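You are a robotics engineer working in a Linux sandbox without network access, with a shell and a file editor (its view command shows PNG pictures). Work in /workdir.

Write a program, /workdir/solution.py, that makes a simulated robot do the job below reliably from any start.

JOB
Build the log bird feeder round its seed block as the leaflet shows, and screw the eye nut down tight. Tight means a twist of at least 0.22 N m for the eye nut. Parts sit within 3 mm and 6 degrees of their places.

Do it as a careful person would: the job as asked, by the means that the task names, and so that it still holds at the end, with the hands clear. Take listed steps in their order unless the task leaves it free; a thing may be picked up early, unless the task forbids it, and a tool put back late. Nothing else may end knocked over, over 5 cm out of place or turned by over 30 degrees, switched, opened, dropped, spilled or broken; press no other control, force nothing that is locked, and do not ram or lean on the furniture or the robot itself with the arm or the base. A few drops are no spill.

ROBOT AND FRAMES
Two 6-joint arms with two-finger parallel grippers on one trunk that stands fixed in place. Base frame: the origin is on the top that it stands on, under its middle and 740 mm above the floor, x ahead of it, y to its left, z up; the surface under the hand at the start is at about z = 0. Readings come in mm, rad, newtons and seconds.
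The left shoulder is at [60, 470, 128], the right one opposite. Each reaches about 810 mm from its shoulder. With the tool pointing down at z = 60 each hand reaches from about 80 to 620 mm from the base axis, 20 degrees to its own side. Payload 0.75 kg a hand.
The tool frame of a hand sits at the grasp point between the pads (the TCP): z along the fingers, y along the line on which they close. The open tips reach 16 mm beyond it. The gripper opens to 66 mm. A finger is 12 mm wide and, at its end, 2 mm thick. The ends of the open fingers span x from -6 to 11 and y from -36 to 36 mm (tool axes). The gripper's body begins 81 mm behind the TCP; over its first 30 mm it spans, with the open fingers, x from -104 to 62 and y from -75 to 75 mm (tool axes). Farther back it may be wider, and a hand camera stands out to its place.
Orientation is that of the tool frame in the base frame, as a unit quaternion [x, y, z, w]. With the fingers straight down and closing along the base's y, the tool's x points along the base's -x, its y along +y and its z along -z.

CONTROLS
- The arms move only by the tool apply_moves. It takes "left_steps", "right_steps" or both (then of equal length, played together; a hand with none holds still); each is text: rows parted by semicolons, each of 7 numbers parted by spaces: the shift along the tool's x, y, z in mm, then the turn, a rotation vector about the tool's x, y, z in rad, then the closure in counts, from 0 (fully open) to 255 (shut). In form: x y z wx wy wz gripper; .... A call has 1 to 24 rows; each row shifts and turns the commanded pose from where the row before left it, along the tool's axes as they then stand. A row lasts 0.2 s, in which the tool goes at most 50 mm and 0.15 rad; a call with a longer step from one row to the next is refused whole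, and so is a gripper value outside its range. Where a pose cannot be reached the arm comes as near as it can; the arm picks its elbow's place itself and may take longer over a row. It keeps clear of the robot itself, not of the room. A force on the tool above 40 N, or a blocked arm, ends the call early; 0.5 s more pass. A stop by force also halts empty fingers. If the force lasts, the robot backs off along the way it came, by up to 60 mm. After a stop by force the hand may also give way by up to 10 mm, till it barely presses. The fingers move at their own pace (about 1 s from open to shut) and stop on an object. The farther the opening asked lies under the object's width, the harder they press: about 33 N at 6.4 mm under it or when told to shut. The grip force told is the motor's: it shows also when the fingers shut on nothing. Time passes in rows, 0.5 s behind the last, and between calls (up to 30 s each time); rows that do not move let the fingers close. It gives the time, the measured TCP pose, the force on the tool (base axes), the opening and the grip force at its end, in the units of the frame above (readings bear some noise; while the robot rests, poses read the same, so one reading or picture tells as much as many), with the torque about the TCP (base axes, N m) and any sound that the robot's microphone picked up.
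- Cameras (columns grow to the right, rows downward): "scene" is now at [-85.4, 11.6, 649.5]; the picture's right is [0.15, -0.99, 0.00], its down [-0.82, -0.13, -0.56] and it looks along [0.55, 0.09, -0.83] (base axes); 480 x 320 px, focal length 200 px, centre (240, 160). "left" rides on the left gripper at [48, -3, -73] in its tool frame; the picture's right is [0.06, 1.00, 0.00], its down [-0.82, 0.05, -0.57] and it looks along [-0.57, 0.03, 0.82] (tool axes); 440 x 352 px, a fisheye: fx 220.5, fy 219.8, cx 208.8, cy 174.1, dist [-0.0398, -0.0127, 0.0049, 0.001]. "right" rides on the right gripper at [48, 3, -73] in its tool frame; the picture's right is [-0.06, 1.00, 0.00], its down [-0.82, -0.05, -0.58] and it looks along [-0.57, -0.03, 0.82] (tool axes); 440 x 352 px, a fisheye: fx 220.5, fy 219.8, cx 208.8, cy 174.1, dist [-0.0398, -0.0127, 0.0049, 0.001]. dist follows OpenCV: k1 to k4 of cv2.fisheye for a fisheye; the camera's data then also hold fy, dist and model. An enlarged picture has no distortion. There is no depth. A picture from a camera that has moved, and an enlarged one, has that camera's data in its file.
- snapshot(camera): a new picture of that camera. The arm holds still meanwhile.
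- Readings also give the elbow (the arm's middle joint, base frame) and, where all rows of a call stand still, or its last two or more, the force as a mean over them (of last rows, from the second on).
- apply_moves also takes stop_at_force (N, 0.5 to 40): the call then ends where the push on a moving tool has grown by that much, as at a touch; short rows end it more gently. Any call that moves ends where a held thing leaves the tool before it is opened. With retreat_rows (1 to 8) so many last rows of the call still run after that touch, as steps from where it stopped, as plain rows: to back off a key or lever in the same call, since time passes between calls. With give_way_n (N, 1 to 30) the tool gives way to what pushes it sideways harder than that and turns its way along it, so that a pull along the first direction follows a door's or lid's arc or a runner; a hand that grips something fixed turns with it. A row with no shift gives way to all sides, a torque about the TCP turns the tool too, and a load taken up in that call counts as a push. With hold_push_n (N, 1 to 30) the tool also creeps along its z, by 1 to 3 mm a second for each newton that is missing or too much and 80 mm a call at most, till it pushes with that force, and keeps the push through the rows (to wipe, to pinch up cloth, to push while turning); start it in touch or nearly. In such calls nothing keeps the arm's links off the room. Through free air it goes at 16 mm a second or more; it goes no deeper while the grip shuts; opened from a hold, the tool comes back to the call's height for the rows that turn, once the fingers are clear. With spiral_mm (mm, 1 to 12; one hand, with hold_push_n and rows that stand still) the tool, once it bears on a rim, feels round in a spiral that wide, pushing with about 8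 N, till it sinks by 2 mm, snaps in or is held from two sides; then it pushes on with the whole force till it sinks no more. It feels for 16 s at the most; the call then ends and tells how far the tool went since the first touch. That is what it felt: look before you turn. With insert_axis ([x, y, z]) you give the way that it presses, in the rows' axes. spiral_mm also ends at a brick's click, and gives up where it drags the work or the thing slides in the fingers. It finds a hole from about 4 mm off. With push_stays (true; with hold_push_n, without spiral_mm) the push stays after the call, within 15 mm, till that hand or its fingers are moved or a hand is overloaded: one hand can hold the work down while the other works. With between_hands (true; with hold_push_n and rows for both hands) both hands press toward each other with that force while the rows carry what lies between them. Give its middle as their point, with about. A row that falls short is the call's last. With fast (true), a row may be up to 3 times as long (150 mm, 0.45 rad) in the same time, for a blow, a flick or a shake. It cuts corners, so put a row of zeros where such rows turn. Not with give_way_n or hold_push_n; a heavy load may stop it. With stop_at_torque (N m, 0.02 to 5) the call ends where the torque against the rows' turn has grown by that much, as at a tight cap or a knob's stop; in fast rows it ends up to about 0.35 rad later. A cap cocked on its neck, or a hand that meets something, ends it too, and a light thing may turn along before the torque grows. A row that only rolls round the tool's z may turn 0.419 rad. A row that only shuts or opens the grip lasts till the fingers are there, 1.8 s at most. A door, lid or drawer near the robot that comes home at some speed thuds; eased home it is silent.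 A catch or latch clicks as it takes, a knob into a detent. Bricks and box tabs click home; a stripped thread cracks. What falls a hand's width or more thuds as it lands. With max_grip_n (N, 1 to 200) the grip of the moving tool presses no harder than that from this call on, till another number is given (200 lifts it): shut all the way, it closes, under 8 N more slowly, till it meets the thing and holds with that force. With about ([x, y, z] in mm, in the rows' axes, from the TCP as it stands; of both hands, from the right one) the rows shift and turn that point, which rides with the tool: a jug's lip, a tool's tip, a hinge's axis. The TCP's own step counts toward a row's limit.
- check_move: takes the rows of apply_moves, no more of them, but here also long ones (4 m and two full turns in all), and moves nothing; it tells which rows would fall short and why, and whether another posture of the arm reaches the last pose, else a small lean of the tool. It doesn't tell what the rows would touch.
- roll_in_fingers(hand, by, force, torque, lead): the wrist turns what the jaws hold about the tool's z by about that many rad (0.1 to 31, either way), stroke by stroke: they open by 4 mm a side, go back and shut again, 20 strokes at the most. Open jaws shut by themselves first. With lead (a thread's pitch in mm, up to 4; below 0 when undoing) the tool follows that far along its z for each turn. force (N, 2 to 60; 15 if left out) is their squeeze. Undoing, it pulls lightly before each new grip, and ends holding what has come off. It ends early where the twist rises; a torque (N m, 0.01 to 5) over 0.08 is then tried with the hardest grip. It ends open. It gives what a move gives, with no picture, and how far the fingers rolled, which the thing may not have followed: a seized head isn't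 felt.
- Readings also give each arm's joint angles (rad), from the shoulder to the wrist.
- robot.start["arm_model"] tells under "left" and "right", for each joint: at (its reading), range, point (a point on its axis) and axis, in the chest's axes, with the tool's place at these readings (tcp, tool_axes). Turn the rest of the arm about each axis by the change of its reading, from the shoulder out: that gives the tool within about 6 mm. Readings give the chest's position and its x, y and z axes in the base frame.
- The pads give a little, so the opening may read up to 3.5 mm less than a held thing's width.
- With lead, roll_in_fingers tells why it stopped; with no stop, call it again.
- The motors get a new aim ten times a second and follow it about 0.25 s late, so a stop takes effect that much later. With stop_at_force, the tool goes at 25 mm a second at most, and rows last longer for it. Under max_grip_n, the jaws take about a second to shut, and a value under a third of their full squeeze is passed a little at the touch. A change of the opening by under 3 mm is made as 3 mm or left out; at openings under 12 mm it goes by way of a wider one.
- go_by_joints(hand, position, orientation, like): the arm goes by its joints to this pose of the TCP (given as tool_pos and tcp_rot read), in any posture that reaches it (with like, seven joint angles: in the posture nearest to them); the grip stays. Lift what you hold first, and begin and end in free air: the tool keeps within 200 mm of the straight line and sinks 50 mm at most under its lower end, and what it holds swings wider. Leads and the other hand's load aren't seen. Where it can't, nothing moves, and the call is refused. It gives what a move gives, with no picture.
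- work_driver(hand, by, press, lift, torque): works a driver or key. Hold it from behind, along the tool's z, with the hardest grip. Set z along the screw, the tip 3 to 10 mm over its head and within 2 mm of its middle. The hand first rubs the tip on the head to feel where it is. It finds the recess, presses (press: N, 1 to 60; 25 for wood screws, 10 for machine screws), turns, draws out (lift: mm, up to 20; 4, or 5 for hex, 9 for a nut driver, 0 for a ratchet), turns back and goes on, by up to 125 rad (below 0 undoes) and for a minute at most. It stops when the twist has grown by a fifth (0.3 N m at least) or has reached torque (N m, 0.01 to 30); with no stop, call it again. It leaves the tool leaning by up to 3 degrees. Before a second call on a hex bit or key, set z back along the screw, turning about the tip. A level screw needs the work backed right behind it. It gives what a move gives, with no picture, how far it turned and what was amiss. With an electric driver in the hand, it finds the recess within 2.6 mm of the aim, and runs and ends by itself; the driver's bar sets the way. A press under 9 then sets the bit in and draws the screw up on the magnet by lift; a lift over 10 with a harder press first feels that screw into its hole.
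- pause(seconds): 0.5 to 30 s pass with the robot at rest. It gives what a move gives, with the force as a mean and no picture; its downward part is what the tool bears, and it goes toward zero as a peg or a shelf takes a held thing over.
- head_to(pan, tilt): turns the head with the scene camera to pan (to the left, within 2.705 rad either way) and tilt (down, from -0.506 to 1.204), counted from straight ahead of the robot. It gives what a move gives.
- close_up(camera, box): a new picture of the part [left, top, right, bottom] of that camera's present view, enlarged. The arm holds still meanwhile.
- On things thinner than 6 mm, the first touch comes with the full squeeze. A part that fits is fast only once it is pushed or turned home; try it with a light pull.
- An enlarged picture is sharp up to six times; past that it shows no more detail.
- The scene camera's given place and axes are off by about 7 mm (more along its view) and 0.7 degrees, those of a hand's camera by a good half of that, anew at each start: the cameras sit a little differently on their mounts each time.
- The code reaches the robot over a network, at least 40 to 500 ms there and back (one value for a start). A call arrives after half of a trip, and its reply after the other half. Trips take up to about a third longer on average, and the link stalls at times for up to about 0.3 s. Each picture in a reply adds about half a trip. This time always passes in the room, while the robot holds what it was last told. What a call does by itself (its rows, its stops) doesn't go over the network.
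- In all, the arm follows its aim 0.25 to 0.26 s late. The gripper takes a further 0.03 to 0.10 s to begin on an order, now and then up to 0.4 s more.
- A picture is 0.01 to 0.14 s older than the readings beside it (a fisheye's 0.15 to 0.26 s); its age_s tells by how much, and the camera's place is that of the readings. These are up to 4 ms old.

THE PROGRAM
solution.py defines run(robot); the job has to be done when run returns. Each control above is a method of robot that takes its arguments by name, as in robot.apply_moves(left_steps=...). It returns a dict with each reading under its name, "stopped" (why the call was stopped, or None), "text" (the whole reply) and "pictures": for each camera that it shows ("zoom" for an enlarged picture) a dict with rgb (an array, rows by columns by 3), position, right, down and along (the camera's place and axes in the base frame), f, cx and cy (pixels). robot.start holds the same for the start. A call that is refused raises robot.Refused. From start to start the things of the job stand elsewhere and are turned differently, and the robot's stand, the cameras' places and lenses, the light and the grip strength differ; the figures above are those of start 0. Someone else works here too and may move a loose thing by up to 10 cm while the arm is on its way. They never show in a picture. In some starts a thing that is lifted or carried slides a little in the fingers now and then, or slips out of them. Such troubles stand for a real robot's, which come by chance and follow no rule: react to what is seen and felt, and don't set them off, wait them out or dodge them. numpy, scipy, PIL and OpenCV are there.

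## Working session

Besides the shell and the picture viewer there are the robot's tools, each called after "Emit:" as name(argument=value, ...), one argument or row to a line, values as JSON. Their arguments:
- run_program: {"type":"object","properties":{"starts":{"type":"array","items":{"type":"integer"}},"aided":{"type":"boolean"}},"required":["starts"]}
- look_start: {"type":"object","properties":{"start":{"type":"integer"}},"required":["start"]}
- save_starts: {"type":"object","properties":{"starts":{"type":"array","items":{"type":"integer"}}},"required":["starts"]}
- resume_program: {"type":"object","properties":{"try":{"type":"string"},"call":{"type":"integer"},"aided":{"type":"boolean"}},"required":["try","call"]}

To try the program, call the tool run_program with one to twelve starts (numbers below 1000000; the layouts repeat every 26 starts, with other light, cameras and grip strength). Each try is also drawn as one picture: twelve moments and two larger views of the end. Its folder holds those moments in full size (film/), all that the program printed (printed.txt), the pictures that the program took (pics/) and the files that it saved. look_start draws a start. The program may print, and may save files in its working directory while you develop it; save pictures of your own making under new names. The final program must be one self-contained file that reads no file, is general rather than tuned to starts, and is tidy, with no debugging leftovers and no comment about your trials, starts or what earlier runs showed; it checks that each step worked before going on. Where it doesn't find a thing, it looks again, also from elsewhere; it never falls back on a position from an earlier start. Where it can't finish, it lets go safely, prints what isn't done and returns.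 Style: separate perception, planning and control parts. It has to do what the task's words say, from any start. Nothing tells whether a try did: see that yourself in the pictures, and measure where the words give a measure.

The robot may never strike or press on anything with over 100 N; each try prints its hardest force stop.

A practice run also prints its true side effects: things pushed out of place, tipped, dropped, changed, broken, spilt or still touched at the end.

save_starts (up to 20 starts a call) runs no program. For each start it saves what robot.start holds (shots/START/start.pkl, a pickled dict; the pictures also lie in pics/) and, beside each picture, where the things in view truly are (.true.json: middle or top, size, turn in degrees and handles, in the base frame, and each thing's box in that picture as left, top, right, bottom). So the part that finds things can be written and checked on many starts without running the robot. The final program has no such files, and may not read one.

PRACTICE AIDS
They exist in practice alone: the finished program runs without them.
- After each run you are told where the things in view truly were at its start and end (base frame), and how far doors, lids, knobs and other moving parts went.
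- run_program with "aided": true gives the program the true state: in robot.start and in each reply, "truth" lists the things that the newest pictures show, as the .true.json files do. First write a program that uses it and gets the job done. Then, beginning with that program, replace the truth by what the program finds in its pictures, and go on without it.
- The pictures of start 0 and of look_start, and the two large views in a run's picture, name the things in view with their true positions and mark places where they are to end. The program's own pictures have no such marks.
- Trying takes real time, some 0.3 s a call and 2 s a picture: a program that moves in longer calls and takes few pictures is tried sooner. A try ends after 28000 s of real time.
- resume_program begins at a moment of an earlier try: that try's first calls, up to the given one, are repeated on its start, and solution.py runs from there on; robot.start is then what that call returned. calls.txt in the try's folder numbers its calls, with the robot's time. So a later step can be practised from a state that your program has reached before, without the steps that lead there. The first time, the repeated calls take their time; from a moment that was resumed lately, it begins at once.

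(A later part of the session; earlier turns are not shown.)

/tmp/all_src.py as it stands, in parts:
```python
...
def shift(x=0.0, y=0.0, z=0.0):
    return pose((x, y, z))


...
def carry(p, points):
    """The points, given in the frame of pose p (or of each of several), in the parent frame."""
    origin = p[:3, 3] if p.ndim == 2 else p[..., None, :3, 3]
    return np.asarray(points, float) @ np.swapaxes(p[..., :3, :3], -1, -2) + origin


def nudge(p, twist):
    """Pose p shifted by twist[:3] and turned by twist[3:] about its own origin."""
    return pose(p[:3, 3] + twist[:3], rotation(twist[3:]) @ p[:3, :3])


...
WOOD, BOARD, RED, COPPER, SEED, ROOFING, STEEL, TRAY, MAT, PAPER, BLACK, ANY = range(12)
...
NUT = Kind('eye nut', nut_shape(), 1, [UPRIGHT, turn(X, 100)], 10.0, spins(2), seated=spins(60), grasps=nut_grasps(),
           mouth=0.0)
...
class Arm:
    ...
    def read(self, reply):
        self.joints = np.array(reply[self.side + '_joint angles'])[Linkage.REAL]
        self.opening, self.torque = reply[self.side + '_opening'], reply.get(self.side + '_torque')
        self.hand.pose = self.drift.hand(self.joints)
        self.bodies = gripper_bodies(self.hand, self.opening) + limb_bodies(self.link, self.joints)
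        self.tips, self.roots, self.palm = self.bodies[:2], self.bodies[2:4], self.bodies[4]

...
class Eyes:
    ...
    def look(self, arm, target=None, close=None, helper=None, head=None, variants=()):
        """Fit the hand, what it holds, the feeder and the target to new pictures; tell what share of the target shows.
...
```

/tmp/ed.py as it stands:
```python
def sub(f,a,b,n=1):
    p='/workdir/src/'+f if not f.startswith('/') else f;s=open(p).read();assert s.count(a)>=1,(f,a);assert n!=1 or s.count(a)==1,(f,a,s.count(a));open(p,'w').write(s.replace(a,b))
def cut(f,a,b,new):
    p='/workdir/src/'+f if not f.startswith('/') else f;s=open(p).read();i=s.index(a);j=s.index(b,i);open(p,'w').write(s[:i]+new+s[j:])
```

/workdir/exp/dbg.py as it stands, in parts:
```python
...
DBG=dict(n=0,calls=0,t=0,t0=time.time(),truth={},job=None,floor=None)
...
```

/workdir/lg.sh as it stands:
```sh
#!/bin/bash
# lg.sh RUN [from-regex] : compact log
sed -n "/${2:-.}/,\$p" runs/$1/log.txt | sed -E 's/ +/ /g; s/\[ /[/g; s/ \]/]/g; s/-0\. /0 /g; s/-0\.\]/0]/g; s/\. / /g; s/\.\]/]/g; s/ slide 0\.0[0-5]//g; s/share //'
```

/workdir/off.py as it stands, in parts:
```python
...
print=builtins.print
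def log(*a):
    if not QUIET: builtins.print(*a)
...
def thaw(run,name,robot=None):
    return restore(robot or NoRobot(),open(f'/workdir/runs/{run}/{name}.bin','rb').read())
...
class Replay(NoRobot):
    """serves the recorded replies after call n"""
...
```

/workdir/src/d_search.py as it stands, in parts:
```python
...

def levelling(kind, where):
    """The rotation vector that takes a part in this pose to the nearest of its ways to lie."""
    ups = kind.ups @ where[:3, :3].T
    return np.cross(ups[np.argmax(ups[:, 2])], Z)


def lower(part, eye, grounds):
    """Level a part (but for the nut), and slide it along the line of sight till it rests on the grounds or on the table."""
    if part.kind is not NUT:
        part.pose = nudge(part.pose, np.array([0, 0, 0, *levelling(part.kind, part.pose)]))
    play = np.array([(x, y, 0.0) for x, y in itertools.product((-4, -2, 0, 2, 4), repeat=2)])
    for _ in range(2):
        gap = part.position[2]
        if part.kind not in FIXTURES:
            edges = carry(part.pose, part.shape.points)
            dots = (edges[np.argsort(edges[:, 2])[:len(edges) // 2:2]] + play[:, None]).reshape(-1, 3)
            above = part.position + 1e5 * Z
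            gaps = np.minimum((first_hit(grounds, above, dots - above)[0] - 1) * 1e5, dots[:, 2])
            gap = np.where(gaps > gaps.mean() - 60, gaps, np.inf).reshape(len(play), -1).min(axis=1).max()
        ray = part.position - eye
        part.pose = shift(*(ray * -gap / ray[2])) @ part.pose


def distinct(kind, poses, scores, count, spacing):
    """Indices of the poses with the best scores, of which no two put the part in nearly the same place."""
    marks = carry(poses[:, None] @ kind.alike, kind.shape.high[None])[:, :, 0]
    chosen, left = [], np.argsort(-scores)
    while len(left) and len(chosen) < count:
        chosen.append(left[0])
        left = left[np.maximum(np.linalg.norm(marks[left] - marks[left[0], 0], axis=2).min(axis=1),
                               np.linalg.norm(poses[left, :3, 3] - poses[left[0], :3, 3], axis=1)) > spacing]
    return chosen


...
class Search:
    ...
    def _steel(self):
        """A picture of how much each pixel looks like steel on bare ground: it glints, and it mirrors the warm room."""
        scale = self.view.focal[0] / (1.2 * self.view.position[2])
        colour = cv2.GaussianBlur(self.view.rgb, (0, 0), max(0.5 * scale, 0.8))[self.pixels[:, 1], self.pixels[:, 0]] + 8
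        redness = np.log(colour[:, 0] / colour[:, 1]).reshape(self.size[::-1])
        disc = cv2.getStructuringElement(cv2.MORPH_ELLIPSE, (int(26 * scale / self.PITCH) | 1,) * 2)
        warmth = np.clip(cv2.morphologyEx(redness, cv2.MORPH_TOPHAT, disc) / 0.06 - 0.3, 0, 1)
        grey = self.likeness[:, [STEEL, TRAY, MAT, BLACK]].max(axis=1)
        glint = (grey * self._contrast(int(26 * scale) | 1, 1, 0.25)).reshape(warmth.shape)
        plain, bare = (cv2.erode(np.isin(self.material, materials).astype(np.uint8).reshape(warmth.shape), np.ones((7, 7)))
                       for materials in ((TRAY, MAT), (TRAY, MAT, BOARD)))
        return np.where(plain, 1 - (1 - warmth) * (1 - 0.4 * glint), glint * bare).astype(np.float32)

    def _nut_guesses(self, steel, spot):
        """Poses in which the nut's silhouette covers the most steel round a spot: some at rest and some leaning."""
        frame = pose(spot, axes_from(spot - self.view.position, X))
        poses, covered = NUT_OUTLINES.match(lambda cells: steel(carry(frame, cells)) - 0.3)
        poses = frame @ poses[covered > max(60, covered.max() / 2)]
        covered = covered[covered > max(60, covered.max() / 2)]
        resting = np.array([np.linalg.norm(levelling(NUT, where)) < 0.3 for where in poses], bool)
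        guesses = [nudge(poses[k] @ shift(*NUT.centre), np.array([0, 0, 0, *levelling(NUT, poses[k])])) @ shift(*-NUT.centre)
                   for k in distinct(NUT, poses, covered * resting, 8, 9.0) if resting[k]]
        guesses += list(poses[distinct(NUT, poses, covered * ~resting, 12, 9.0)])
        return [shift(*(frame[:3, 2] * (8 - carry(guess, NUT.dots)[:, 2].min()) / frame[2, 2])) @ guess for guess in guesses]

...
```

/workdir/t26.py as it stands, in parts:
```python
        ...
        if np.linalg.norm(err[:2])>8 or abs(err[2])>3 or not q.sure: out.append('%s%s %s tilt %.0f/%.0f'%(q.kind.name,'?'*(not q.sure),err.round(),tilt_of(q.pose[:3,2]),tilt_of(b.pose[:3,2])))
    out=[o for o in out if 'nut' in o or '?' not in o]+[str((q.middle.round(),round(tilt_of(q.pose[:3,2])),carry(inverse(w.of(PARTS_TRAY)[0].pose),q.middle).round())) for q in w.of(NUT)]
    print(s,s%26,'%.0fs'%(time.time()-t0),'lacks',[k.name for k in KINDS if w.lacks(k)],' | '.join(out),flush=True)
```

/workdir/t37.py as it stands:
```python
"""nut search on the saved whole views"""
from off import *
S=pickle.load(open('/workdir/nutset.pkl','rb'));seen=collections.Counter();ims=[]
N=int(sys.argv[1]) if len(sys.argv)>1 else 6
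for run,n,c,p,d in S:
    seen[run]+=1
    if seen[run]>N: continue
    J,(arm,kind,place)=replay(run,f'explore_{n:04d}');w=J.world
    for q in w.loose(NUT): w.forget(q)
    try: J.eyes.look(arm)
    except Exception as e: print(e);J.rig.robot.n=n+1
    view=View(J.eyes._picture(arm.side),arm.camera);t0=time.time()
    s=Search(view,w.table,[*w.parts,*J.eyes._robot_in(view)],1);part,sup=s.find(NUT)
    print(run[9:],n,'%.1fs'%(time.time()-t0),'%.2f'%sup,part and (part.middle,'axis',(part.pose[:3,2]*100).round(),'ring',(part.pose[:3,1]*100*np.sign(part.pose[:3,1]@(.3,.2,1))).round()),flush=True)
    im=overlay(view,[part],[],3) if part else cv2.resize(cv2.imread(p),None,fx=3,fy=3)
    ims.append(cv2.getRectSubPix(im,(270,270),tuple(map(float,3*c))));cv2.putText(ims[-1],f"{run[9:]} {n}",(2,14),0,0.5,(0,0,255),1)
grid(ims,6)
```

View /workdir/m.png

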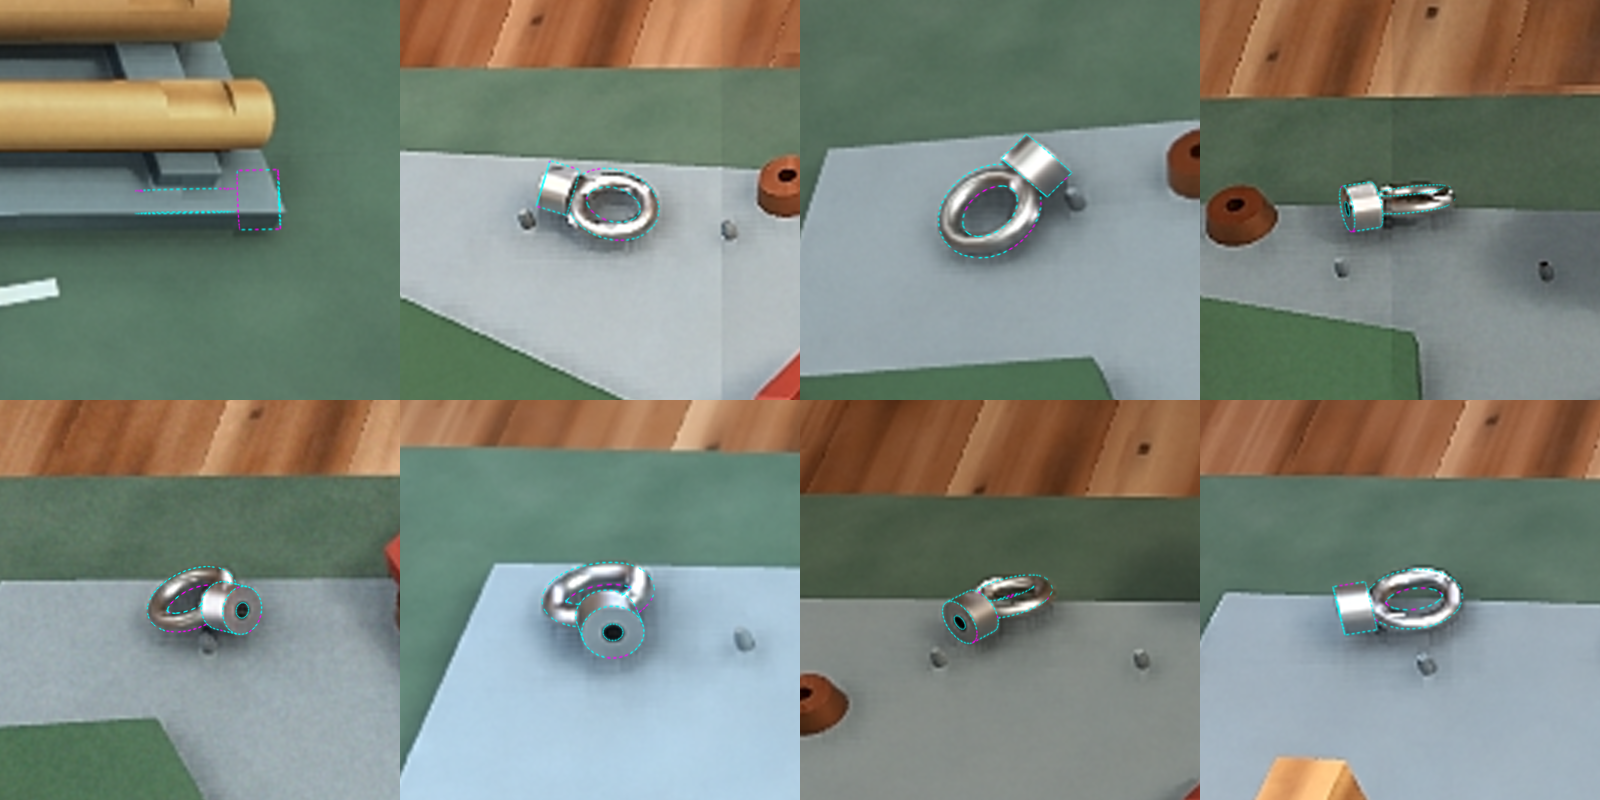

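```bash
cd /workdir && python3 - <<'E'
import sys;sys.path.insert(0,'/tmp')
from ed import *
f='d_search.py'
cut(f,'''        poses = frame @ poses[covered >''','''        return [shift(*(frame''','''        poses = frame @ poses
        lean = np.linalg.norm(levelling(NUT, poses), axis=1)
        fits = covered > max(60, covered.max() / 2)
        resting, leaning = (poses[kept][distinct(NUT, poses[kept], covered[kept], 9, 9.0)]
                            for kept in (fits & (lean < 0.3), fits & (lean > 0.3) & (lean < 0.7)))
        guesses = [*(levelled(NUT, where) for where in resting), *leaning]
''')
sub(f,'''        warmth = np.clip(cv2.morphologyEx(redness, cv2.MORPH_TOPHAT, disc) / 0.06 - 0.3, 0, 1)
''','''        on_tray = redness.ravel()[self.material == TRAY]
        ground = np.maximum(cv2.morphologyEx(redness, cv2.MORPH_OPEN, disc), np.percentile(on_tray, 30) if len(on_tray) else -1)
        warmth = np.clip((redness - ground) / 0.06 - 0.3, 0, 1)
''')
cut(f,'''def levelling(''','''    play = np.array''','''def levelling(kind, poses):
    """The rotation vector that takes a part in a pose (or in each of several) to the nearest of its ways to lie."""
    ups = kind.ups[np.argmax(poses[..., 2, :3] @ kind.ups.T, axis=-1)]
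    return np.cross(np.einsum('...ij,...j->...i', poses[..., :3, :3], ups), Z)


def levelled(kind, where):
    return nudge(where @ shift(*kind.centre), np.array([0, 0, 0, *levelling(kind, where)])) @ shift(*-kind.centre)


def lower(part, eye, grounds):
    """Level a part (but for the nut), and slide it along the line of sight till it rests on the grounds or on the table."""
    if part.kind is not NUT:
        part.pose = levelled(part.kind, part.pose)
''')
sub(f,"    marks = carry(poses[:, None] @ kind.alike, kind.shape.high[None])[:, :, 0]\n    chosen, left = [], np","    marks = carry(poses[:, None] @ kind.alike, kind.shape.high[None])[:, :, 0]\n    chosen, left = [], np")
E
sed -i 's/+\[str((q.middle.round(),round(tilt_of(q.pose\[:3,2\])),/+[str((q.middle.round(),round(tilt_of(q.pose[:3,2])),round(tilt_of(q.pose[:3,1])),/' t26.py
(python3 t26.py 28 31 33 35 37 > /tmp/a.txt & python3 t26.py 40 43 47 50 51 > /tmp/b.txt; wait; cat /tmp/a.txt /tmp/b.txt | sed -E 's/array//g; s/ +/ /g' | cut -c1-250); (QUIET=1 python3 t37.py 7 | sed -E 's/array//g; s/ +/ /g' | awk '{print $1,$2,$4,$5,$6,$7,$8,$9,$10,$11,$12}' | cut -c1-60 | paste - - > /tmp/o37.txt &  QUIET=1 python3 t38.py | sed -E 's/array//g; s/ +/ /g'| cut -c1-75 | paste - -; wait); cat /tmp/o37.txt
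```

```text
28 2 19s lacks [] eye nut unknown [617. 398. 26.] | (([610., 378., 22.]), 101, 168, ([ 98., 104., 22.]))
31 5 31s lacks ['collar'] tray [ -1. -45. 0.] tilt 0/0 | eye nut? [-0. 1. 0.] tilt 100/101 | (([561., 397., 18.]), 100, 169, ([107., 66., 18.]))
33 7 19s lacks [] eye nut unknown [553. 300. 11.] | (([553., 299., 32.]), 1, 89, ([88., 60., 32.]))
35 9 22s lacks [] collar unknown [574. 349. 11.] | eye nut unknown [568. 302. 23.] | (([579., 284., 17.]), 106, 35, ([122., 45., 17.]))
37 11 17s lacks [] roof [-3. -1. 3.] tilt 3/0 | eye nut unknown [619. 418. 19.] | (([605., 404., 28.]), 65, 29, ([ 90., 103., 28.]))
40 14 18s lacks [] collar unknown [574. 448. 11.] | eye nut unknown [612. 397. 22.] | (([631., 387., 17.]), 103, 158, ([118., 43., 17.]))
43 17 18s lacks [] eye nut unknown [557. 430. 24.] | (([566., 411., 20.]), 100, 12, ([115., 76., 20.]))
47 21 19s lacks [] collar unknown [620. 288. 11.] | eye nut? [ 2. -0. -1.] tilt 2/0 | (([603., 347., 32.]), 2, 88, ([88., 60., 32.]))
50 24 22s lacks [] eye nut unknown [554. 343. 35.] | (([560., 323., 28.]), 109, 158, ([88., 26., 28.]))
51 25 19s lacks [] roof [-3. -2. 7.] tilt 4/0 | eye nut unknown [543. 408. 25.] | (([527., 421., 20.]), 104, 15, ([84., 81., 20.]))
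101 140 2.1s 0.60 (([608.3, 383.3, 18.8]), 'axis', ([-95., 22., -20.]), 'ri	101 141 2.0s 0.61 (([609.2, 383.9, 17.8]), 'axis', ([-95., 23., -20.]), 'ri
80 105 2.5s 0.76 (([636.2, 378. , 18.7]), 'axis', ([-41., -89., -19.]), 'ri	80 106 2.1s 0.66 (([636.7, 378.6, 17.8]), 'axis', ([-41., -89., -20.]), 'ri
85 125 2.1s 0.67 (([531.1, 297.6, 32.6]), 'axis', ([ 0., 1., 100.]), 'ring'	85 126 3.5s 0.28 (([532.3, 306.1, 35.8]), 'axis', ([13., 1., 99.]), 'ring',
85 130 1.8s 0.79 (([530.9, 297.1, 33.1]), 'axis', ([ 0., 0., 100.]), 'ring'	85 131 2.4s 0.00 None
86 116 2.3s 0.61 (([596.7, 381.7, 18.2]), 'axis', ([ 66., -72., -19.]), 'ri	86 117 1.0s 0.00 None
86 121 2.2s 0.56 (([596.3, 381.3, 18.8]), 'axis', ([ 66., -73., -19.]), 'ri	86 122 2.5s 0.50 (([596. , 381.4, 19.4]), 'axis', ([ 66., -73., -19.]), 'ri
87 155 2.2s 0.57 (([589.5, 285.7, 14. ]), 'axis', ([ 71., -45., -54.]), 'ri	87 264 2.1s 0.66 (([589.6, 287.7, 13.6]), 'axis', ([ 70., -48., -53.]), 'ri
89 142 2.1s 0.68 (([613.4, 409.8, 19.2]), 'axis', ([ 85., 49., -19.]), 'rin	89 143 2.0s 0.52 (([614.3, 410.2, 17.7]), 'axis', ([ 85., 48., -21.]), 'rin
91 144 1.9s 0.67 (([583.3, 384. , 32.1]), 'axis', ([ 0., -0., 100.]), 'ring	91 145 1.9s 0.74 (([583. , 384.4, 33.6]), 'axis', ([ 0., 1., 100.]), 'ring'
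95 100 2.1s 0.64 (([566.9, 409.9, 17.8]), 'axis', ([ 41., -89., -19.]), 'ri	95 101 2.0s 0.57 (([566.8, 408.7, 18.5]), 'axis', ([ 41., -89., -20.]), 'ri
80 523 0.78 (([633.1, 375.8, 26.1]), 'axis', ([-32., -76., -	89 744 0.64 (([614.5, 410.8, 20.7]), 'axis', ([ 88., 46., -1
89 756 0.77 (([614.4, 410.1, 18.2]), 'axis', ([ 86., 49., -1	95 506 0.61 (([566.4, 408.9, 16.7]), 'axis', ([ 39., -90., -
85 811 0.66 (([531.1, 299.7, 30.3]), 'axis', ([-4., 36., 93.	85 822 0.78 (([537. , 309.1, 24.4]), 'axis', ([ 39., 87.,
85 826 0.76 (([531.6, 294.6, 31.9]), 'axis', ([ 6., -20., 98	85 846 0.77 (([531.8, 296.8, 30.7]), 'axis', ([ 1., -1., 100
85 861 0.98 (([531.3, 298.1, 30.9]), 'axis', ([ -1., -3., 10	85 880 0.72 (([529.5, 296.4, 30.4]), 'axis', ([ -8., -1., 10
85 895 0.72 (([531.3, 296.8, 32.6]), 'axis', ([ 2., -7., 100	101 750 0.63 (([608.9, 383.7, 21.2]), 'axis', ([-87., -0., -
101 766 0.63 (([605.4, 385.8, 24.3]), 'axis', ([-79., -7., -	86 592 0.72 (([598.1, 383.7, 15.2]), 'axis', ([ 64., -76., -
86 610 0.57 (([597.7, 380.6, 16.7]), 'axis', ([ 64., -75., -	86 621 0.67 (([596.6, 380.9, 18.2]), 'axis', ([ 66., -74., -
86 626 0.80 (([598.6, 380.6, 15.7]), 'axis', ([ 70., -70., -	87 571 0.77 (([585.8, 286.1, 17.1]), 'axis', ([ 67., -46., -
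87 582 0.75 (([587. , 290.8, 18.6]), 'axis', ([ 69., -41.,	87 586 0.65 (([589.7, 288.3, 17.1]), 'axis', ([ 72., -48., -
87 643 0.63 (([586.2, 284.2, 17.6]), 'axis', ([ 68., -48., -	87 647 0.62 (([590. , 285.9, 16.4]), 'axis', ([ 69., -50.,
87 656 0.83 (([587.1, 287.2, 16.6]), 'axis', ([ 68., -49., -	87 660 0.68 (([587.1, 292.2, 20.3]), 'axis', ([ 68., -42., -
91 695 0.66 (([582.7, 382.6, 30.2]), 'axis', ([ 0., 2., 100.	91 709 0.79 (([582.9, 384.5, 32.5]), 'axis', ([ 2., 10., 99.
91 719 0.10 None       	91 727 0.79 (([584.8, 381.3, 29.8]), 'axis', ([ 2., -1., 100
91 732 0.79 (([583.1, 384.1, 32.6]), 'axis', ([ 0., 8., 100.	91 785 0.73 (([583.5, 384.1, 31.9]), 'axis', ([ 0., 7., 100.
```

```bash
cd /workdir && cat > t40.py <<'E'
"""redo the looks at a held or seated nut"""
from off import *
mode=sys.argv[1];ims=[]
for k_ in sys.argv[2:]:
    run='042_start'+k_;rb=Replay(run);count=0
    for line_ in open(f'/workdir/runs/{run}/log.txt').read().split('take eye nut',1)[1].split('\n'):
        if not line_.startswith('  L'): continue
        k=int(line_.split()[0][1:]);J,(arm,target,kw)=thaw(run,f'look_{k:03d}',rb);rb.n=DBG['calls']
        if mode=='held' and not (arm.held and arm.held.kind is NUT): continue
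        if mode=='rod' and not (target and target.kind is NUT and target.parent is J.world.floor): continue
        count+=1
        if count>int(os.environ.get('N',12)): break
        builtins.print(k_,'OLD',' '.join(line_.split()[1:8]),end=' NEW ')
        try: J.eyes.look(arm,target,**kw)
        except Trouble as e: print(e)
E
python3 t40.py held 91 86 89 85| sed -E 's/ +/ /g; s/\[ /[/g; s/ \]/]/g; s/-0\. /0 /g; s/-0\.\]/0]/g; s/\. / /g; s/\.\]/]/g; s/share //g; s/ hand [^N]*NEW L[0-9]+ c[0-9]+ [lr]/ NEW/; s/hand \[[^]]*\] //; s/fl \[[^]]*\] //; s/tgt \[[^]]*\] //' | cut -c1-230
```

```text
91 OLD c802 l 0.63/3676 0.57/88 NEW 0.63/3680 0.65/92 held [0 0 0.5 -1 -0.7 1.5] T none slide 0.12[0.5 0.1 -16.7 -1.8 11.9 0] BEST [0.2 0 -0.2 0.2 0.3 -0.8] 0.73
91 OLD c805 l 0.56/2187 0.57/37 0.37/471 NEW 0.58/2171 0.55/37 0.45/455 held [-0.4 -0.2 1.3 -0.8 -3.6 2.8] Terr [0 0 -0.1] yaw 0 tilt 0/0 slide 0.04
91 OLD c807 l 0.61/2015 0.25/19 0.61/301 NEW 0.62/2015 0.25/19 0.64/301 held [1.8 0.5 -14.6 0.4 -9.6 -1.1] Terr [0 0 -0.1] yaw 0 tilt 0/0 slide 0.09[-11.6 -1.8 11.9 -0.9 5.9 0] BEST [-9.4 -1.8 10.2 -1.8 9.3 0.6] 0.68
91 OLD c811 l 0.65/3430 0.51/259 NEW 0.64/3462 0.52/291 held [-0.7 0 0.4 0.1 0.6 0.1] T none slide 0.05
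91 OLD c815 l 0.70/3530 0.69/226 NEW 0.70/3546 0.67/242 held [0.9 0.2 -0.6 0 -0.6 -0.4] T none slide 0.09[6.8 0.8 -8.1 0.8 -5.9 0.1] BEST [0.1 0 0.4 -0.1 0.1 0] 0.66
91 OLD c828 l 0.69/3515 0.64/229 NEW 0.70/3608 0.78/322 held [3.8 -0.1 -2.4 -0.5 -2.8 0.8] T none slide 0.07[3.2 0.3 -10.5 -0.8 5.9 -0.1] BEST [0.2 0 2 -0.3 0.1 -0.2] 0.79
91 OLD c837 l 0.65/3582 0.57/313 NEW 0.66/3562 0.72/292 held [2.7 0.1 -2.9 -0.7 -0.4 0.3] T none slide 0.11[1 -0.1 -16.5 -0.9 5.9 -0.1] BEST [-0.5 -0.1 2.3 -0.2 -1 -0.4] 0.82
91 OLD c848 l 0.66/3563 0.67/347 NEW 0.67/3562 0.80/347 held [2.1 0 -2.9 -0.6 0.4 0.5] Terr [0.1 -0.3 1.7] yaw 0 tilt 0/7 slide 0.10[-5.9 -1 -8.2 -1.7 11.9 -0.2] BEST [-0.5 0 1.4 0.1 -0.9 -0.3] 0.82
91 OLD c859 l 0.66/3691 0.66/436 NEW 0.67/3715 0.76/460 held [1.1 -0.3 -1 1.5 -0.5 -1.2] T none slide 0.04
91 OLD c864 l 0.65/3793 0.72/487 NEW 0.66/3771 0.81/465 held [0.3 -0.4 0.1 0.6 -0.8 0.2] T none slide 0.05[5.4 0.5 -16 0.7 -6 0.1] BEST [0 0.1 0 0.1 0.1 0] 0.81
91 OLD c872 l 0.64/3849 0.66/484 NEW 0.65/3850 0.77/484 held [0.1 0 0.1 0 0.7 0] Terr [1 -0.7 2.1] yaw 0 tilt 1/1 slide 0.05
91 OLD c884 l 0.66/3813 0.69/427 NEW 0.67/3813 0.78/426 held [0.8 0.6 -0.9 -1.7 0.8 0.8] Terr [-0.1 0.1 1.7] yaw 1 tilt 1/2 slide 0.06[1 -0.3 -16.6 -0.7 6 -0.2] BEST [0 -0.1 0.3 -0.1 -0.1 0] 0.80
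86 OLD c643 l 0.53/4263 0.57/411 NEW 0.54/4267 0.65/411 held [0.8 -1.2 0.1 -0.6 2.2 0] T none slide 0.12[-3.5 7.7 7.2 11 4.8 0.2] BEST [-0.5 -0.3 0.1 0.2 0.5 -0.1] 0.61
86 OLD c646 l 0.65/1343 0.37/99 0.45/440 NEW 0.74/1332 0.67/99 0.65/429 held [-1.4 -0.9 1.5 0.2 -2.4 0.3] Terr [0 0 -0.1] yaw 0 tilt 0/0 slide 0.12[5.9 -13.4 18.4 -11.1 -4.7 0.1] BEST [0.1 -0.4 0.3 0 0 -0.1] 0.67
86 OLD c648 l 0.63/1365 0.45/99 0.45/451 NEW 0.71/1354 0.73/99 0.63/430 held [-2.1 -0.1 2.6 0.1 -3 1.2] Terr [0 0 -0.1] yaw 0 tilt 0/0 slide 0.12[5.9 -13.5 18.3 -11.1 -4.7 0.1] BEST [0.3 -0.6 0.5 -0.1 -0.3 0] 0.65
86 OLD c652 l 0.53/3841 0.53/863 NEW 0.54/3842 0.56/863 held [0.1 -0.1 -0.4 1.9 0 0.7] T none slide 0.11[4.2 -10 15.8 11 4.8 0.2] BEST [0.1 -0.3 0.3 -0.1 -0.1 -0.4] 0.60
86 OLD c659 l 0.56/3855 0.54/864 NEW 0.57/3848 0.59/861 held [-1.8 0 2.6 0.2 -1.4 1.1] T none slide 0.07[6.1 -13.5 18.3 -10.9 -4.9 0] BEST [0.4 -0.7 0.7 -0.3 -1 0] 0.61
86 OLD c665 l 0.55/3869 0.54/880 NEW 0.56/3862 0.56/878 held [-0.7 -0.1 1.1 1.1 -0.6 -0.2] T none slide 0.09[6.6 -13.6 18 -10.7 -5.3 -0.1] BEST [0.2 -0.4 0.3 -0.2 0 -0.3] 0.58
86 OLD c670 l 0.57/3839 0.53/871 NEW 0.58/3839 0.57/875 held [-0.4 -0.1 0.6 0.2 -0.3 -0.7] T none slide 0.07[-4.6 9 -1.5 5.3 2.7 0] BEST [0.2 -0.4 0.4 -0.2 0 -0.1] 0.58
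86 OLD c679 l 0.57/3868 0.53/887 NEW 0.58/3866 0.57/880 held [-0.6 0.1 0.8 0.1 -0.3 0.1] T none slide 0.08[-4.5 8.8 -9.7 -5.3 -2.7 0] BEST [0.2 -0.3 0.2 -0.1 -0.1 0] 0.59
86 OLD c689 l 0.56/3743 0.51/826 NEW 0.56/3786 0.55/839 held [-1.4 -0.1 1.9 0.1 -0.1 -0.5] T none slide 0.08[6.8 -13.4 18.1 -10.7 -5.5 0] BEST [0.3 -0.7 0.7 -0.3 -0.2 0] 0.58
86 OLD c694 l 0.54/4607 0.54/421 NEW 0.55/4604 0.62/422 held [-0.8 -0.1 1.3 0 -1.2 0.6] T none slide 0.09[-4.3 8.7 -9.9 -5.4 -2.7 -0.1] BEST [0 -0.1 0.1 -0.4 -0.3 0] 0.64
86 OLD c697 l 0.63/1349 0.55/106 0.46/484 NEW 0.68/1331 0.67/104 0.61/467 held [-3.5 0.2 4.7 0 -2.6 0.4] Terr [0 0 -0.1] yaw 0 tilt 0/0 slide 0.09[6.4 -13 18.4 -10.7 -5.3 -0.1] BEST [0.6 -1.1 1.1 -0.4 -0.5 0.1] 0.68
86 OLD c699 l 0.74/1118 0.80/105 0.62/251 NEW 0.74/1084 0.91/105 0.64/249 held [0 -0.1 -0.1 -0.1 0 0] Terr [0 0 -0.1] yaw 0 tilt 0/0 slide 0.05[-3.9 8 -7.8 5.4 2.7 0] BEST [0 0 0 0 0 0] 0.62
89 OLD c771 l 0.60/1146 0.58/479 NEW 0.60/1146 0.57/479 held [0.6 -0.5 0.4 -0.2 0.6 -0.5] T none slide 0.03
89 OLD c792 r 0.67/4459 0.80/283 NEW 0.66/4462 0.82/283 held [0.9 0 -1.3 0.3 2 -1] T none slide 0.05[-0.6 3.9 -2.4 5.9 0.9 0] BEST [-0.1 0 -0.2 -0.1 -0.3 0.5] 0.62
89 OLD c795 r 0.75/1841 0.00/0 0.63/445 NEW 0.74/1848 0.00/0 0.58/445 held [-0.1 -0.1 0.1 -1.3 1 -0.3] Terr [0 0 -0.1] yaw 0 tilt 0/0 slide 0.11[-0.7 4.6 4.1 5.9 1 -0.1] BEST [-0.1 0.1 0 0.7 0.3 -0.4] 0.60
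89 OLD c797 r 0.78/1908 0.00/0 0.73/514 NEW 0.78/1908 0.00/0 0.75/514 held [-0.1 -0.1 0 -0.1 -0.9 0.3] Terr [0 0 -0.1] yaw 0 tilt 0/0 slide 0.05
89 OLD c801 r 0.76/4228 0.82/550 NEW 0.77/4216 0.84/538 held [-0.6 -0.1 0.8 -0.1 -1.1 0.1] T none slide 0.00
89 OLD c805 r 0.76/4273 0.83/529 NEW 0.76/4276 0.85/532 held [0.1 0.1 -0.2 0.1 1.5 -0.3] T none slide 0.08[-0.2 0.7 -4.2 0 0 0] BEST [0.1 -0.3 1 1.1 0.2 0.5] 0.81
85 OLD c1095 l 0.62/4185 0.67/254 NEW 0.63/4177 0.78/246 held [0.2 -0.2 0.3 -0.7 0.6 -0.7] T none slide 0.01
85 OLD c1098 l 0.74/2497 0.78/130 0.61/496 NEW 0.77/2488 0.81/130 0.75/487 held [-0.2 0.1 0.5 -0.3 0.3 -0.6] Terr [0 0 -0.1] yaw 0 tilt 0/0 slide 0.03
85 OLD c1100 l 0.75/2467 0.79/130 0.61/482 NEW 0.78/2459 0.82/130 0.75/473 held [0 0 0.1 -0.3 0 -0.1] Terr [0 0 -0.1] yaw 0 tilt 0/0 slide 0.02
85 OLD c1104 l 0.70/4444 0.59/719 NEW 0.73/4504 0.72/773 held [0 0 -0.4 0.2 -0.4 1] T none slide 0.02
85 OLD c1110 l 0.71/4521 0.57/686 NEW 0.73/4568 0.72/733 held [0 0 0 0.1 -0.1 0.2] T none slide 0.02
85 OLD c1122 l 0.71/4451 0.57/687 NEW 0.73/4498 0.70/733 held [0 0 0.1 0.3 0 0.4] T none slide 0.01
85 OLD c1131 l 0.71/4490 0.57/686 NEW 0.73/4537 0.73/732 held [0 0 0 0.2 0 0.4] T none slide 0.01
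85 OLD c1137 l 0.70/4520 0.55/721 NEW 0.72/4539 0.70/741 held [0 0 -0.1 0.3 -0.1 0.5] T none slide 0.01
85 OLD c1141 l 0.68/4420 0.52/782 NEW 0.72/4425 0.71/787 held [-0.2 -0.6 0 0.8 -0.7 -0.5] T none slide 0.01
```

```bash
cd /workdir && (N=60 python3 t40.py rod 101 > /tmp/a.txt & N=45 python3 t40.py rod 89 95 > /tmp/b.txt; wait); cat /tmp/a.txt /tmp/b.txt | awk '{for(i=1;i<=NF;i++) if($i=="NEW") printf "%s>%s ", substr($7,1,4), substr($(i+6),1,4)} END{print ""}'; grep -h BEST /tmp/a.txt | sed -E 's/ +/ /g' | cut -c1-250 | head -8
```

```text
0.45>0.56 0.56>0.74 0.60>0.75 0.53>0.76 0.57>0.65 0.51>0.62 0.30>0.35 0.65>0.79 0.42>0.50 0.56>0.76 0.35>0.43 0.65>0.72 0.35>0.45 0.52>0.73 0.33>0.42 0.58>0.77 0.39>0.47 0.67>0.78 0.41>0.49 0.69>0.81 0.42>0.50 0.47>0.65 0.37>0.49 0.42>0.64 0.68>0.80 0.32>0.40 0.48>0.64 0.35>0.45 0.64>0.69 0.44>0.54 0.64>0.82 0.43>0.56 0.64>0.69 0.38>0.44 0.62>0.70 0.41>0.51 0.48>0.63 0.34>0.44 0.40>0.63 0.35>0.47 0.61>0.68 0.43>0.54 0.50>0.67 0.34>0.42 0.69>0.81 0.31>0.41 0.56>0.75 0.35>0.45 0.66>0.80 0.35>0.44 0.63>0.69 0.40>0.54 0.56>0.78 0.40>0.52 0.52>0.73 0.34>0.44 0.52>0.70 0.42>0.52 0.64>0.72 0.36>0.47 0.61>0.78 0.44>0.69 0.61>0.71 0.24>0.29 0.61>0.73 0.41>0.61 0.64>0.73 0.46>0.65 0.68>0.78 0.70>0.78 0.47>0.66 0.62>0.74 0.68>0.79 0.71>0.79 0.46>0.66 0.55>0.74 0.68>0.82 0.76>0.85 0.42>0.64 0.62>0.74 0.47>0.67 0.67>0.77 0.72>0.78 0.38>0.63 0.66>0.75 0.56>0.69 0.68>0.76 0.76>0.83 0.45>0.67 0.49>0.70 0.71>0.79 0.75>0.82 0.46>0.68 0.52>0.68 0.55>0.77 0.80>0.87 0.72>0.78 0.41>0.48 0.58>0.72 0.44>0.71 0.57>0.71 0.46>0.69 0.73>0.82 0.72>0.79 0.47>0.71 0.77>0.88 0.68>0.81 0.56>0.73 0.63>0.77 0.60>0.80 0.66>0.82 0.54>0.71 0.60>0.75 0.63>0.82 0.64>0.83 0.54>0.73 0.57>0.76 0.60>0.82 0.67>0.82 0.46>0.67 0.52>0.72 0.60>0.80 0.70>0.85 0.65>0.83 0.58>0.75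 0.56>0.77 0.68>0.85 0.50>0.75 0.59>0.79 0.66>0.84 0.67>0.84 0.51>0.71 0.55>0.73 0.57>0.78 0.70>0.86 0.53>0.77 0.51>0.72 0.61>0.81 0.67>0.86 0.45>0.67 0.60>0.73 0.52>0.73 0.61>0.84 0.67>0.82 0.60>0.78 0.49>0.72 0.58>0.80 0.66>0.81 0.56>0.78 0.48>0.73 
101 OLD c829 l share 0.56/5140 0.56/670 hand [-0.7 NEW L150 c829 l share 0.59/5140 0.74/670 hand [-0.8 -2.1 0.7 0.5 -0.2 0.2] tgt [-1. -1.7 1. -0.3 0. 7. ] fl [-0.9 -3. -0. ] T none BEST [-0. 0. 0.1 0. 0. 0. ] 0.73
101 OLD c886 l share 0.66/4812 0.65/771 hand [-1.1 NEW L156 c886 l share 0.68/4812 0.79/771 hand [-1.1 -3.9 -0.3 0.7 -0.1 0.1] tgt [-0.2 -2.8 1.2 -0.4 -0.3 10.8] fl [-0.1 -4.3 0.2] T none BEST [ 0. -0. -0. 0. -0.1 -0. ] 0.80
101 OLD c904 l share 0.70/3581 0.56/845 hand [-2.1 NEW L158 c904 l share 0.75/3571 0.76/845 hand [-2. -1.5 0.6 0.3 -0.2 0.2] tgt [-1.5 -1.5 0.3 0.3 0.2 1.6] fl [-1.7 -0.9 0.4] T none BEST [-0. -0.1 0.1 0.2 0. -0.2] 0.79
101 OLD c924 r share 0.74/3789 0.65/960 hand [-1.6 NEW L160 c924 r share 0.76/3790 0.72/961 hand [-1.6 -1.1 -0.4 0.4 -0.2 0.3] tgt [-0.7 -1.5 0.6 0.2 0.3 3.4] fl [-1. -1.3 0.3] T none BEST [-0.1 -0.1 0.1 0.1 0.1 0. ] 0.73
101 OLD c945 r share 0.74/4023 0.52/841 hand [-0.7 NEW L162 c945 r share 0.78/4024 0.73/842 hand [-0.8 -0.6 -0.5 0.2 -0.1 0.1] tgt [-1.2 -1.1 0.9 0. 0.1 2.4] fl [-1.4 -1.4 0.3] T none BEST [-0.1 -0. 0.2 0.1 0. -0. ] 0.73
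101 OLD c966 l share 0.69/3537 0.58/849 hand [-0.8 NEW L164 c966 l share 0.74/3539 0.77/850 hand [-0.7 -0.6 -0.5 0.2 -0. 0.1] tgt [-1.7 -0.9 0.5 0.2 0. 0.1] fl [-1.5 -0.9 0.3] T none BEST [-0.1 0. 0.2 0.1 0. 0. ] 0.79
101 OLD c986 r share 0.77/3607 0.67/978 hand [-0.2 NEW L166 c986 r share 0.80/3608 0.78/978 hand [-0.2 -0.2 0.8 -0.2 -0.1 0.2] tgt [-1. -0.7 1.1 0.3 0.1 0.2] fl [-0.7 -0.5 0.4] T none BEST [-0.2 -0. 0.2 0.1 0. 0. ] 0.79
101 OLD c1007 r share 0.77/3588 0.69/979 hand [-0.4 NEW L168 c1007 r share 0.81/3589 0.81/980 hand [-0.4 0.6 -0. 0.1 0.1 0.1] tgt [-0.9 -0.9 1.1 0.3 0.1 0.4] fl [-0.5 -0.8 0.4] T none BEST [-0.2 -0. 0.2 0.1 0. 0. ] 0.82
```

```bash
cd /workdir && ./lg.sh 042_start101 'take eye nut' | grep "^stroke" | sed -E 's/\(\[/[/g' | cut -c1-170 | head -34; ./lg.sh 042_start80 'take eye nut' | grep "^stroke" | cut -c1-150 | tail -4; cat mock.py | head -70
```

```text
stroke [-0.28, -0.18, -0.12] z 203.1 floor [484.6 48.9 89.5] [[481.0, 62.0, 103.0], 90.0)]
stroke [-0.12, -0.2, -0.33, -0.05] z 203.3 floor [484.7 50.1 90.6] [[480.0, 61.0, 103.0], 90.0)]
stroke [-0.01, -0.02] z 201.9 floor [479 40.5 88.5] [[476.0, 64.0, 103.0], 90.0)]
stroke [-0.41, -0.21, -0.11] z 201.8 floor [480.7 46.6 89.2] [[478.0, 63.0, 103.0], 90.0)]
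stroke [-0.05, -0.13, -0.25, -0.08] z 202.4 floor [481.1 48 89.3] [[478.0, 64.0, 103.0], 90.0)]
stroke [0.21, 0.07, 0.11, 0.02, -0.03] z 198.0 floor [478.5 13.3 -98] [([459.0, 10.0, 103.0], 82.0)]
stroke [0.03, 0.07, -0.01, 0.12, 0.02] z 197.5 floor [477.6 12.9 -98.6] [([458.0, 11.0, 103.0], 81.0)]
stroke [0.0, 0.01, 0.14] z 197.4 floor [478.6 13.9 -100.3] [([460.0, 10.0, 103.0], 80.0)]
stroke [0.16, 0.01, 0.12, 0.34, 0.36] z 197.5 floor [477.8 12.1 -101.5] [([459.0, 9.0, 103.0], 79.0)]
"""dry run of planning+control on true layouts with a perfect arm and no vision: mock.py LAYOUTS"""
import dev,traceback
from dev import *
from layouts import layout
class Robot:
    class Refused(Exception): pass
    def __init__(s,n):
        s.start=pickle.load(open(f'/workdir/shots/{n}/start.pkl','rb'))
        s.link={h:Linkage(s.start['arm_model'][h],s.start['chest position']) for h in('left','right')}
        s.q={h:np.array(s.start[h+'_joint angles'])[Linkage.REAL] for h in s.link};s.op={h:66. for h in s.link}
        s.aim={h:s.link[h].tool(s.q[h]) for h in s.link};s.rows=0;s.calls=0
    def reply(s):
        r={'stopped':None};s.calls+=1
        for h in s.link:
            q=np.zeros(7);q[Linkage.REAL]=s.q[h];r[h+'_joint angles']=q;r[h+'_opening']=s.op[h];r[h+'_torque']=[0,0,0.4+(s.strokes>3)]
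        return r
    strokes=0
    def go_by_joints(s,hand,position,orientation,like):
        s.aim[hand]=pose(position,Rotation.from_quat(orientation).as_matrix());s.q[hand]=s.link[hand].postures(s.aim[hand])[0];return s.reply()
    def apply_moves(s,max_grip_n=None,**k):
        (key,rows),=k.items();h=key.split('_')[0]
        for row in rows.split(';'):
            v=np.array(row.split(),float);s.aim[h]=s.aim[h]@pose(v[:3],rotation(v[3:6]));s.rows+=1
        s.q[h]=s.link[h].postures(s.aim[h])[0]
        s.op[h]=66*(1-v[6]/255) if v[6]<255 else s.width[h]-1.5
        return s.reply()
dev.Play.commands=lambda s,start,p:p
dev.Play.learn=lambda *a:None
dev.Play.sag=np.zeros(6)
def look(s,arm,target=None,**k):
    arm.drift.covariance*=0.01;return 1.0
Eyes.look=look;Eyes.survey=lambda s:setattr(s.world,'stale',False)
_close=Hands.close_on
def close_on(s,grip,*a,**k): s.rig.robot.width[grip.arm.side]=grip.width;return _close(s,grip,*a,**k)
Hands.close_on=close_on
def explore(s,arm,kind,place):
    for p in s.world.loose(kind):
        if np.linalg.norm(p.middle-place)<30: p.sure=True
Eyes.explore=explore
_dip=Arm.dip
Arm.dip=lambda s,d:_dip(s,d if d>-7.9 or d<-8.1 else 0)
NOTE=[]
def note(cls,name,f):
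    old=getattr(cls,name)
    def new(s,*a,**k):
        r=old(s,*a,**k);NOTE.append(f(r,s,*a));return r
    setattr(cls,name,new)
note(Hands,'hand_over',lambda r,s,a,p,g:'H'+g.arm.held.kind.name[:3])
note(Hands,'put_down',lambda *a:'PUT')
note(Hands,'watch',lambda r,s,*a:'watch(%s)'%(r and '%s slant %.0f az %.0f d %.0f'%(r.side[0],np.degrees(np.arccos(unit(r.camera.position-carry(s.world.floor.pose,130*Z))[2])),heading(r.camera.position-s.world.floor.position),np.linalg.norm(r.camera.position-carry(s.world.floor.pose,130*Z)))))
note(Hands,'view',lambda r,s,place,d,part=None:'v%s%.1f'%(part and part.kind.name[:1],np.linalg.norm(r.camera.position-place)/d) if r else 'NOVIEW')
_stroke=Hands.stroke
def stroke(s,nut): s.rig.robot.strokes+=1;_stroke(s,nut);return s.rig.robot.strokes>4
Hands.stroke=stroke
def make(n):
    rb=Robot(n);rb.width={};J=Job(rb);w=J.world;w.parts=layout(n)
    w.table=Body(np.eye(4),Backdrop([Solid(block((100,-596,-2),(695,628,0)),MAT)],step=40.));w.room=surroundings(w.table)
    tray=w.of(PARTS_TRAY)[0]
    if w.lacks(COLLAR): w.parts.append(Part(COLLAR,tray.pose@shift(88,-60,TRAY_TOP)))
    if w.lacks(NUT): w.parts.append(Part(NUT,tray.pose@shift(88,20,TRAY_TOP)@turn(Z,n*50)@NUT.rests[1]))
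    for p in w.of(LOG,GABLE,ROOF): p.sure=p.pose[2,2]>0.9 and p.position[2]>RAIL_TOP+5
    for arm in J.rig.arms: arm.renew_aim(J.hands.rest_pose(arm))
    return J
if __name__=='__main__':
  for n in map(int,sys.argv[1:]):
    t=time.time();J=make(n);NOTE.clear();dev.print=lambda x:NOTE.append('OK' if 'is built' in x else 'FAIL' if 'Not done' in x else '['+x[9:32]+'@%d]'%J.stage())
    try: J.work();J.finish()
    except Exception: traceback.print_exc()
    G=[(k,len(list(g))) for k,g in itertools.groupby(x for x in NOTE if not x.startswith(('v','watch(l','watch(r')))]
    print(n,' '.join(k+('*%d'%c)*(c>1) for k,c in G)[:150],'| cpu %.0f'%(time.time()-t),flush=True)
```

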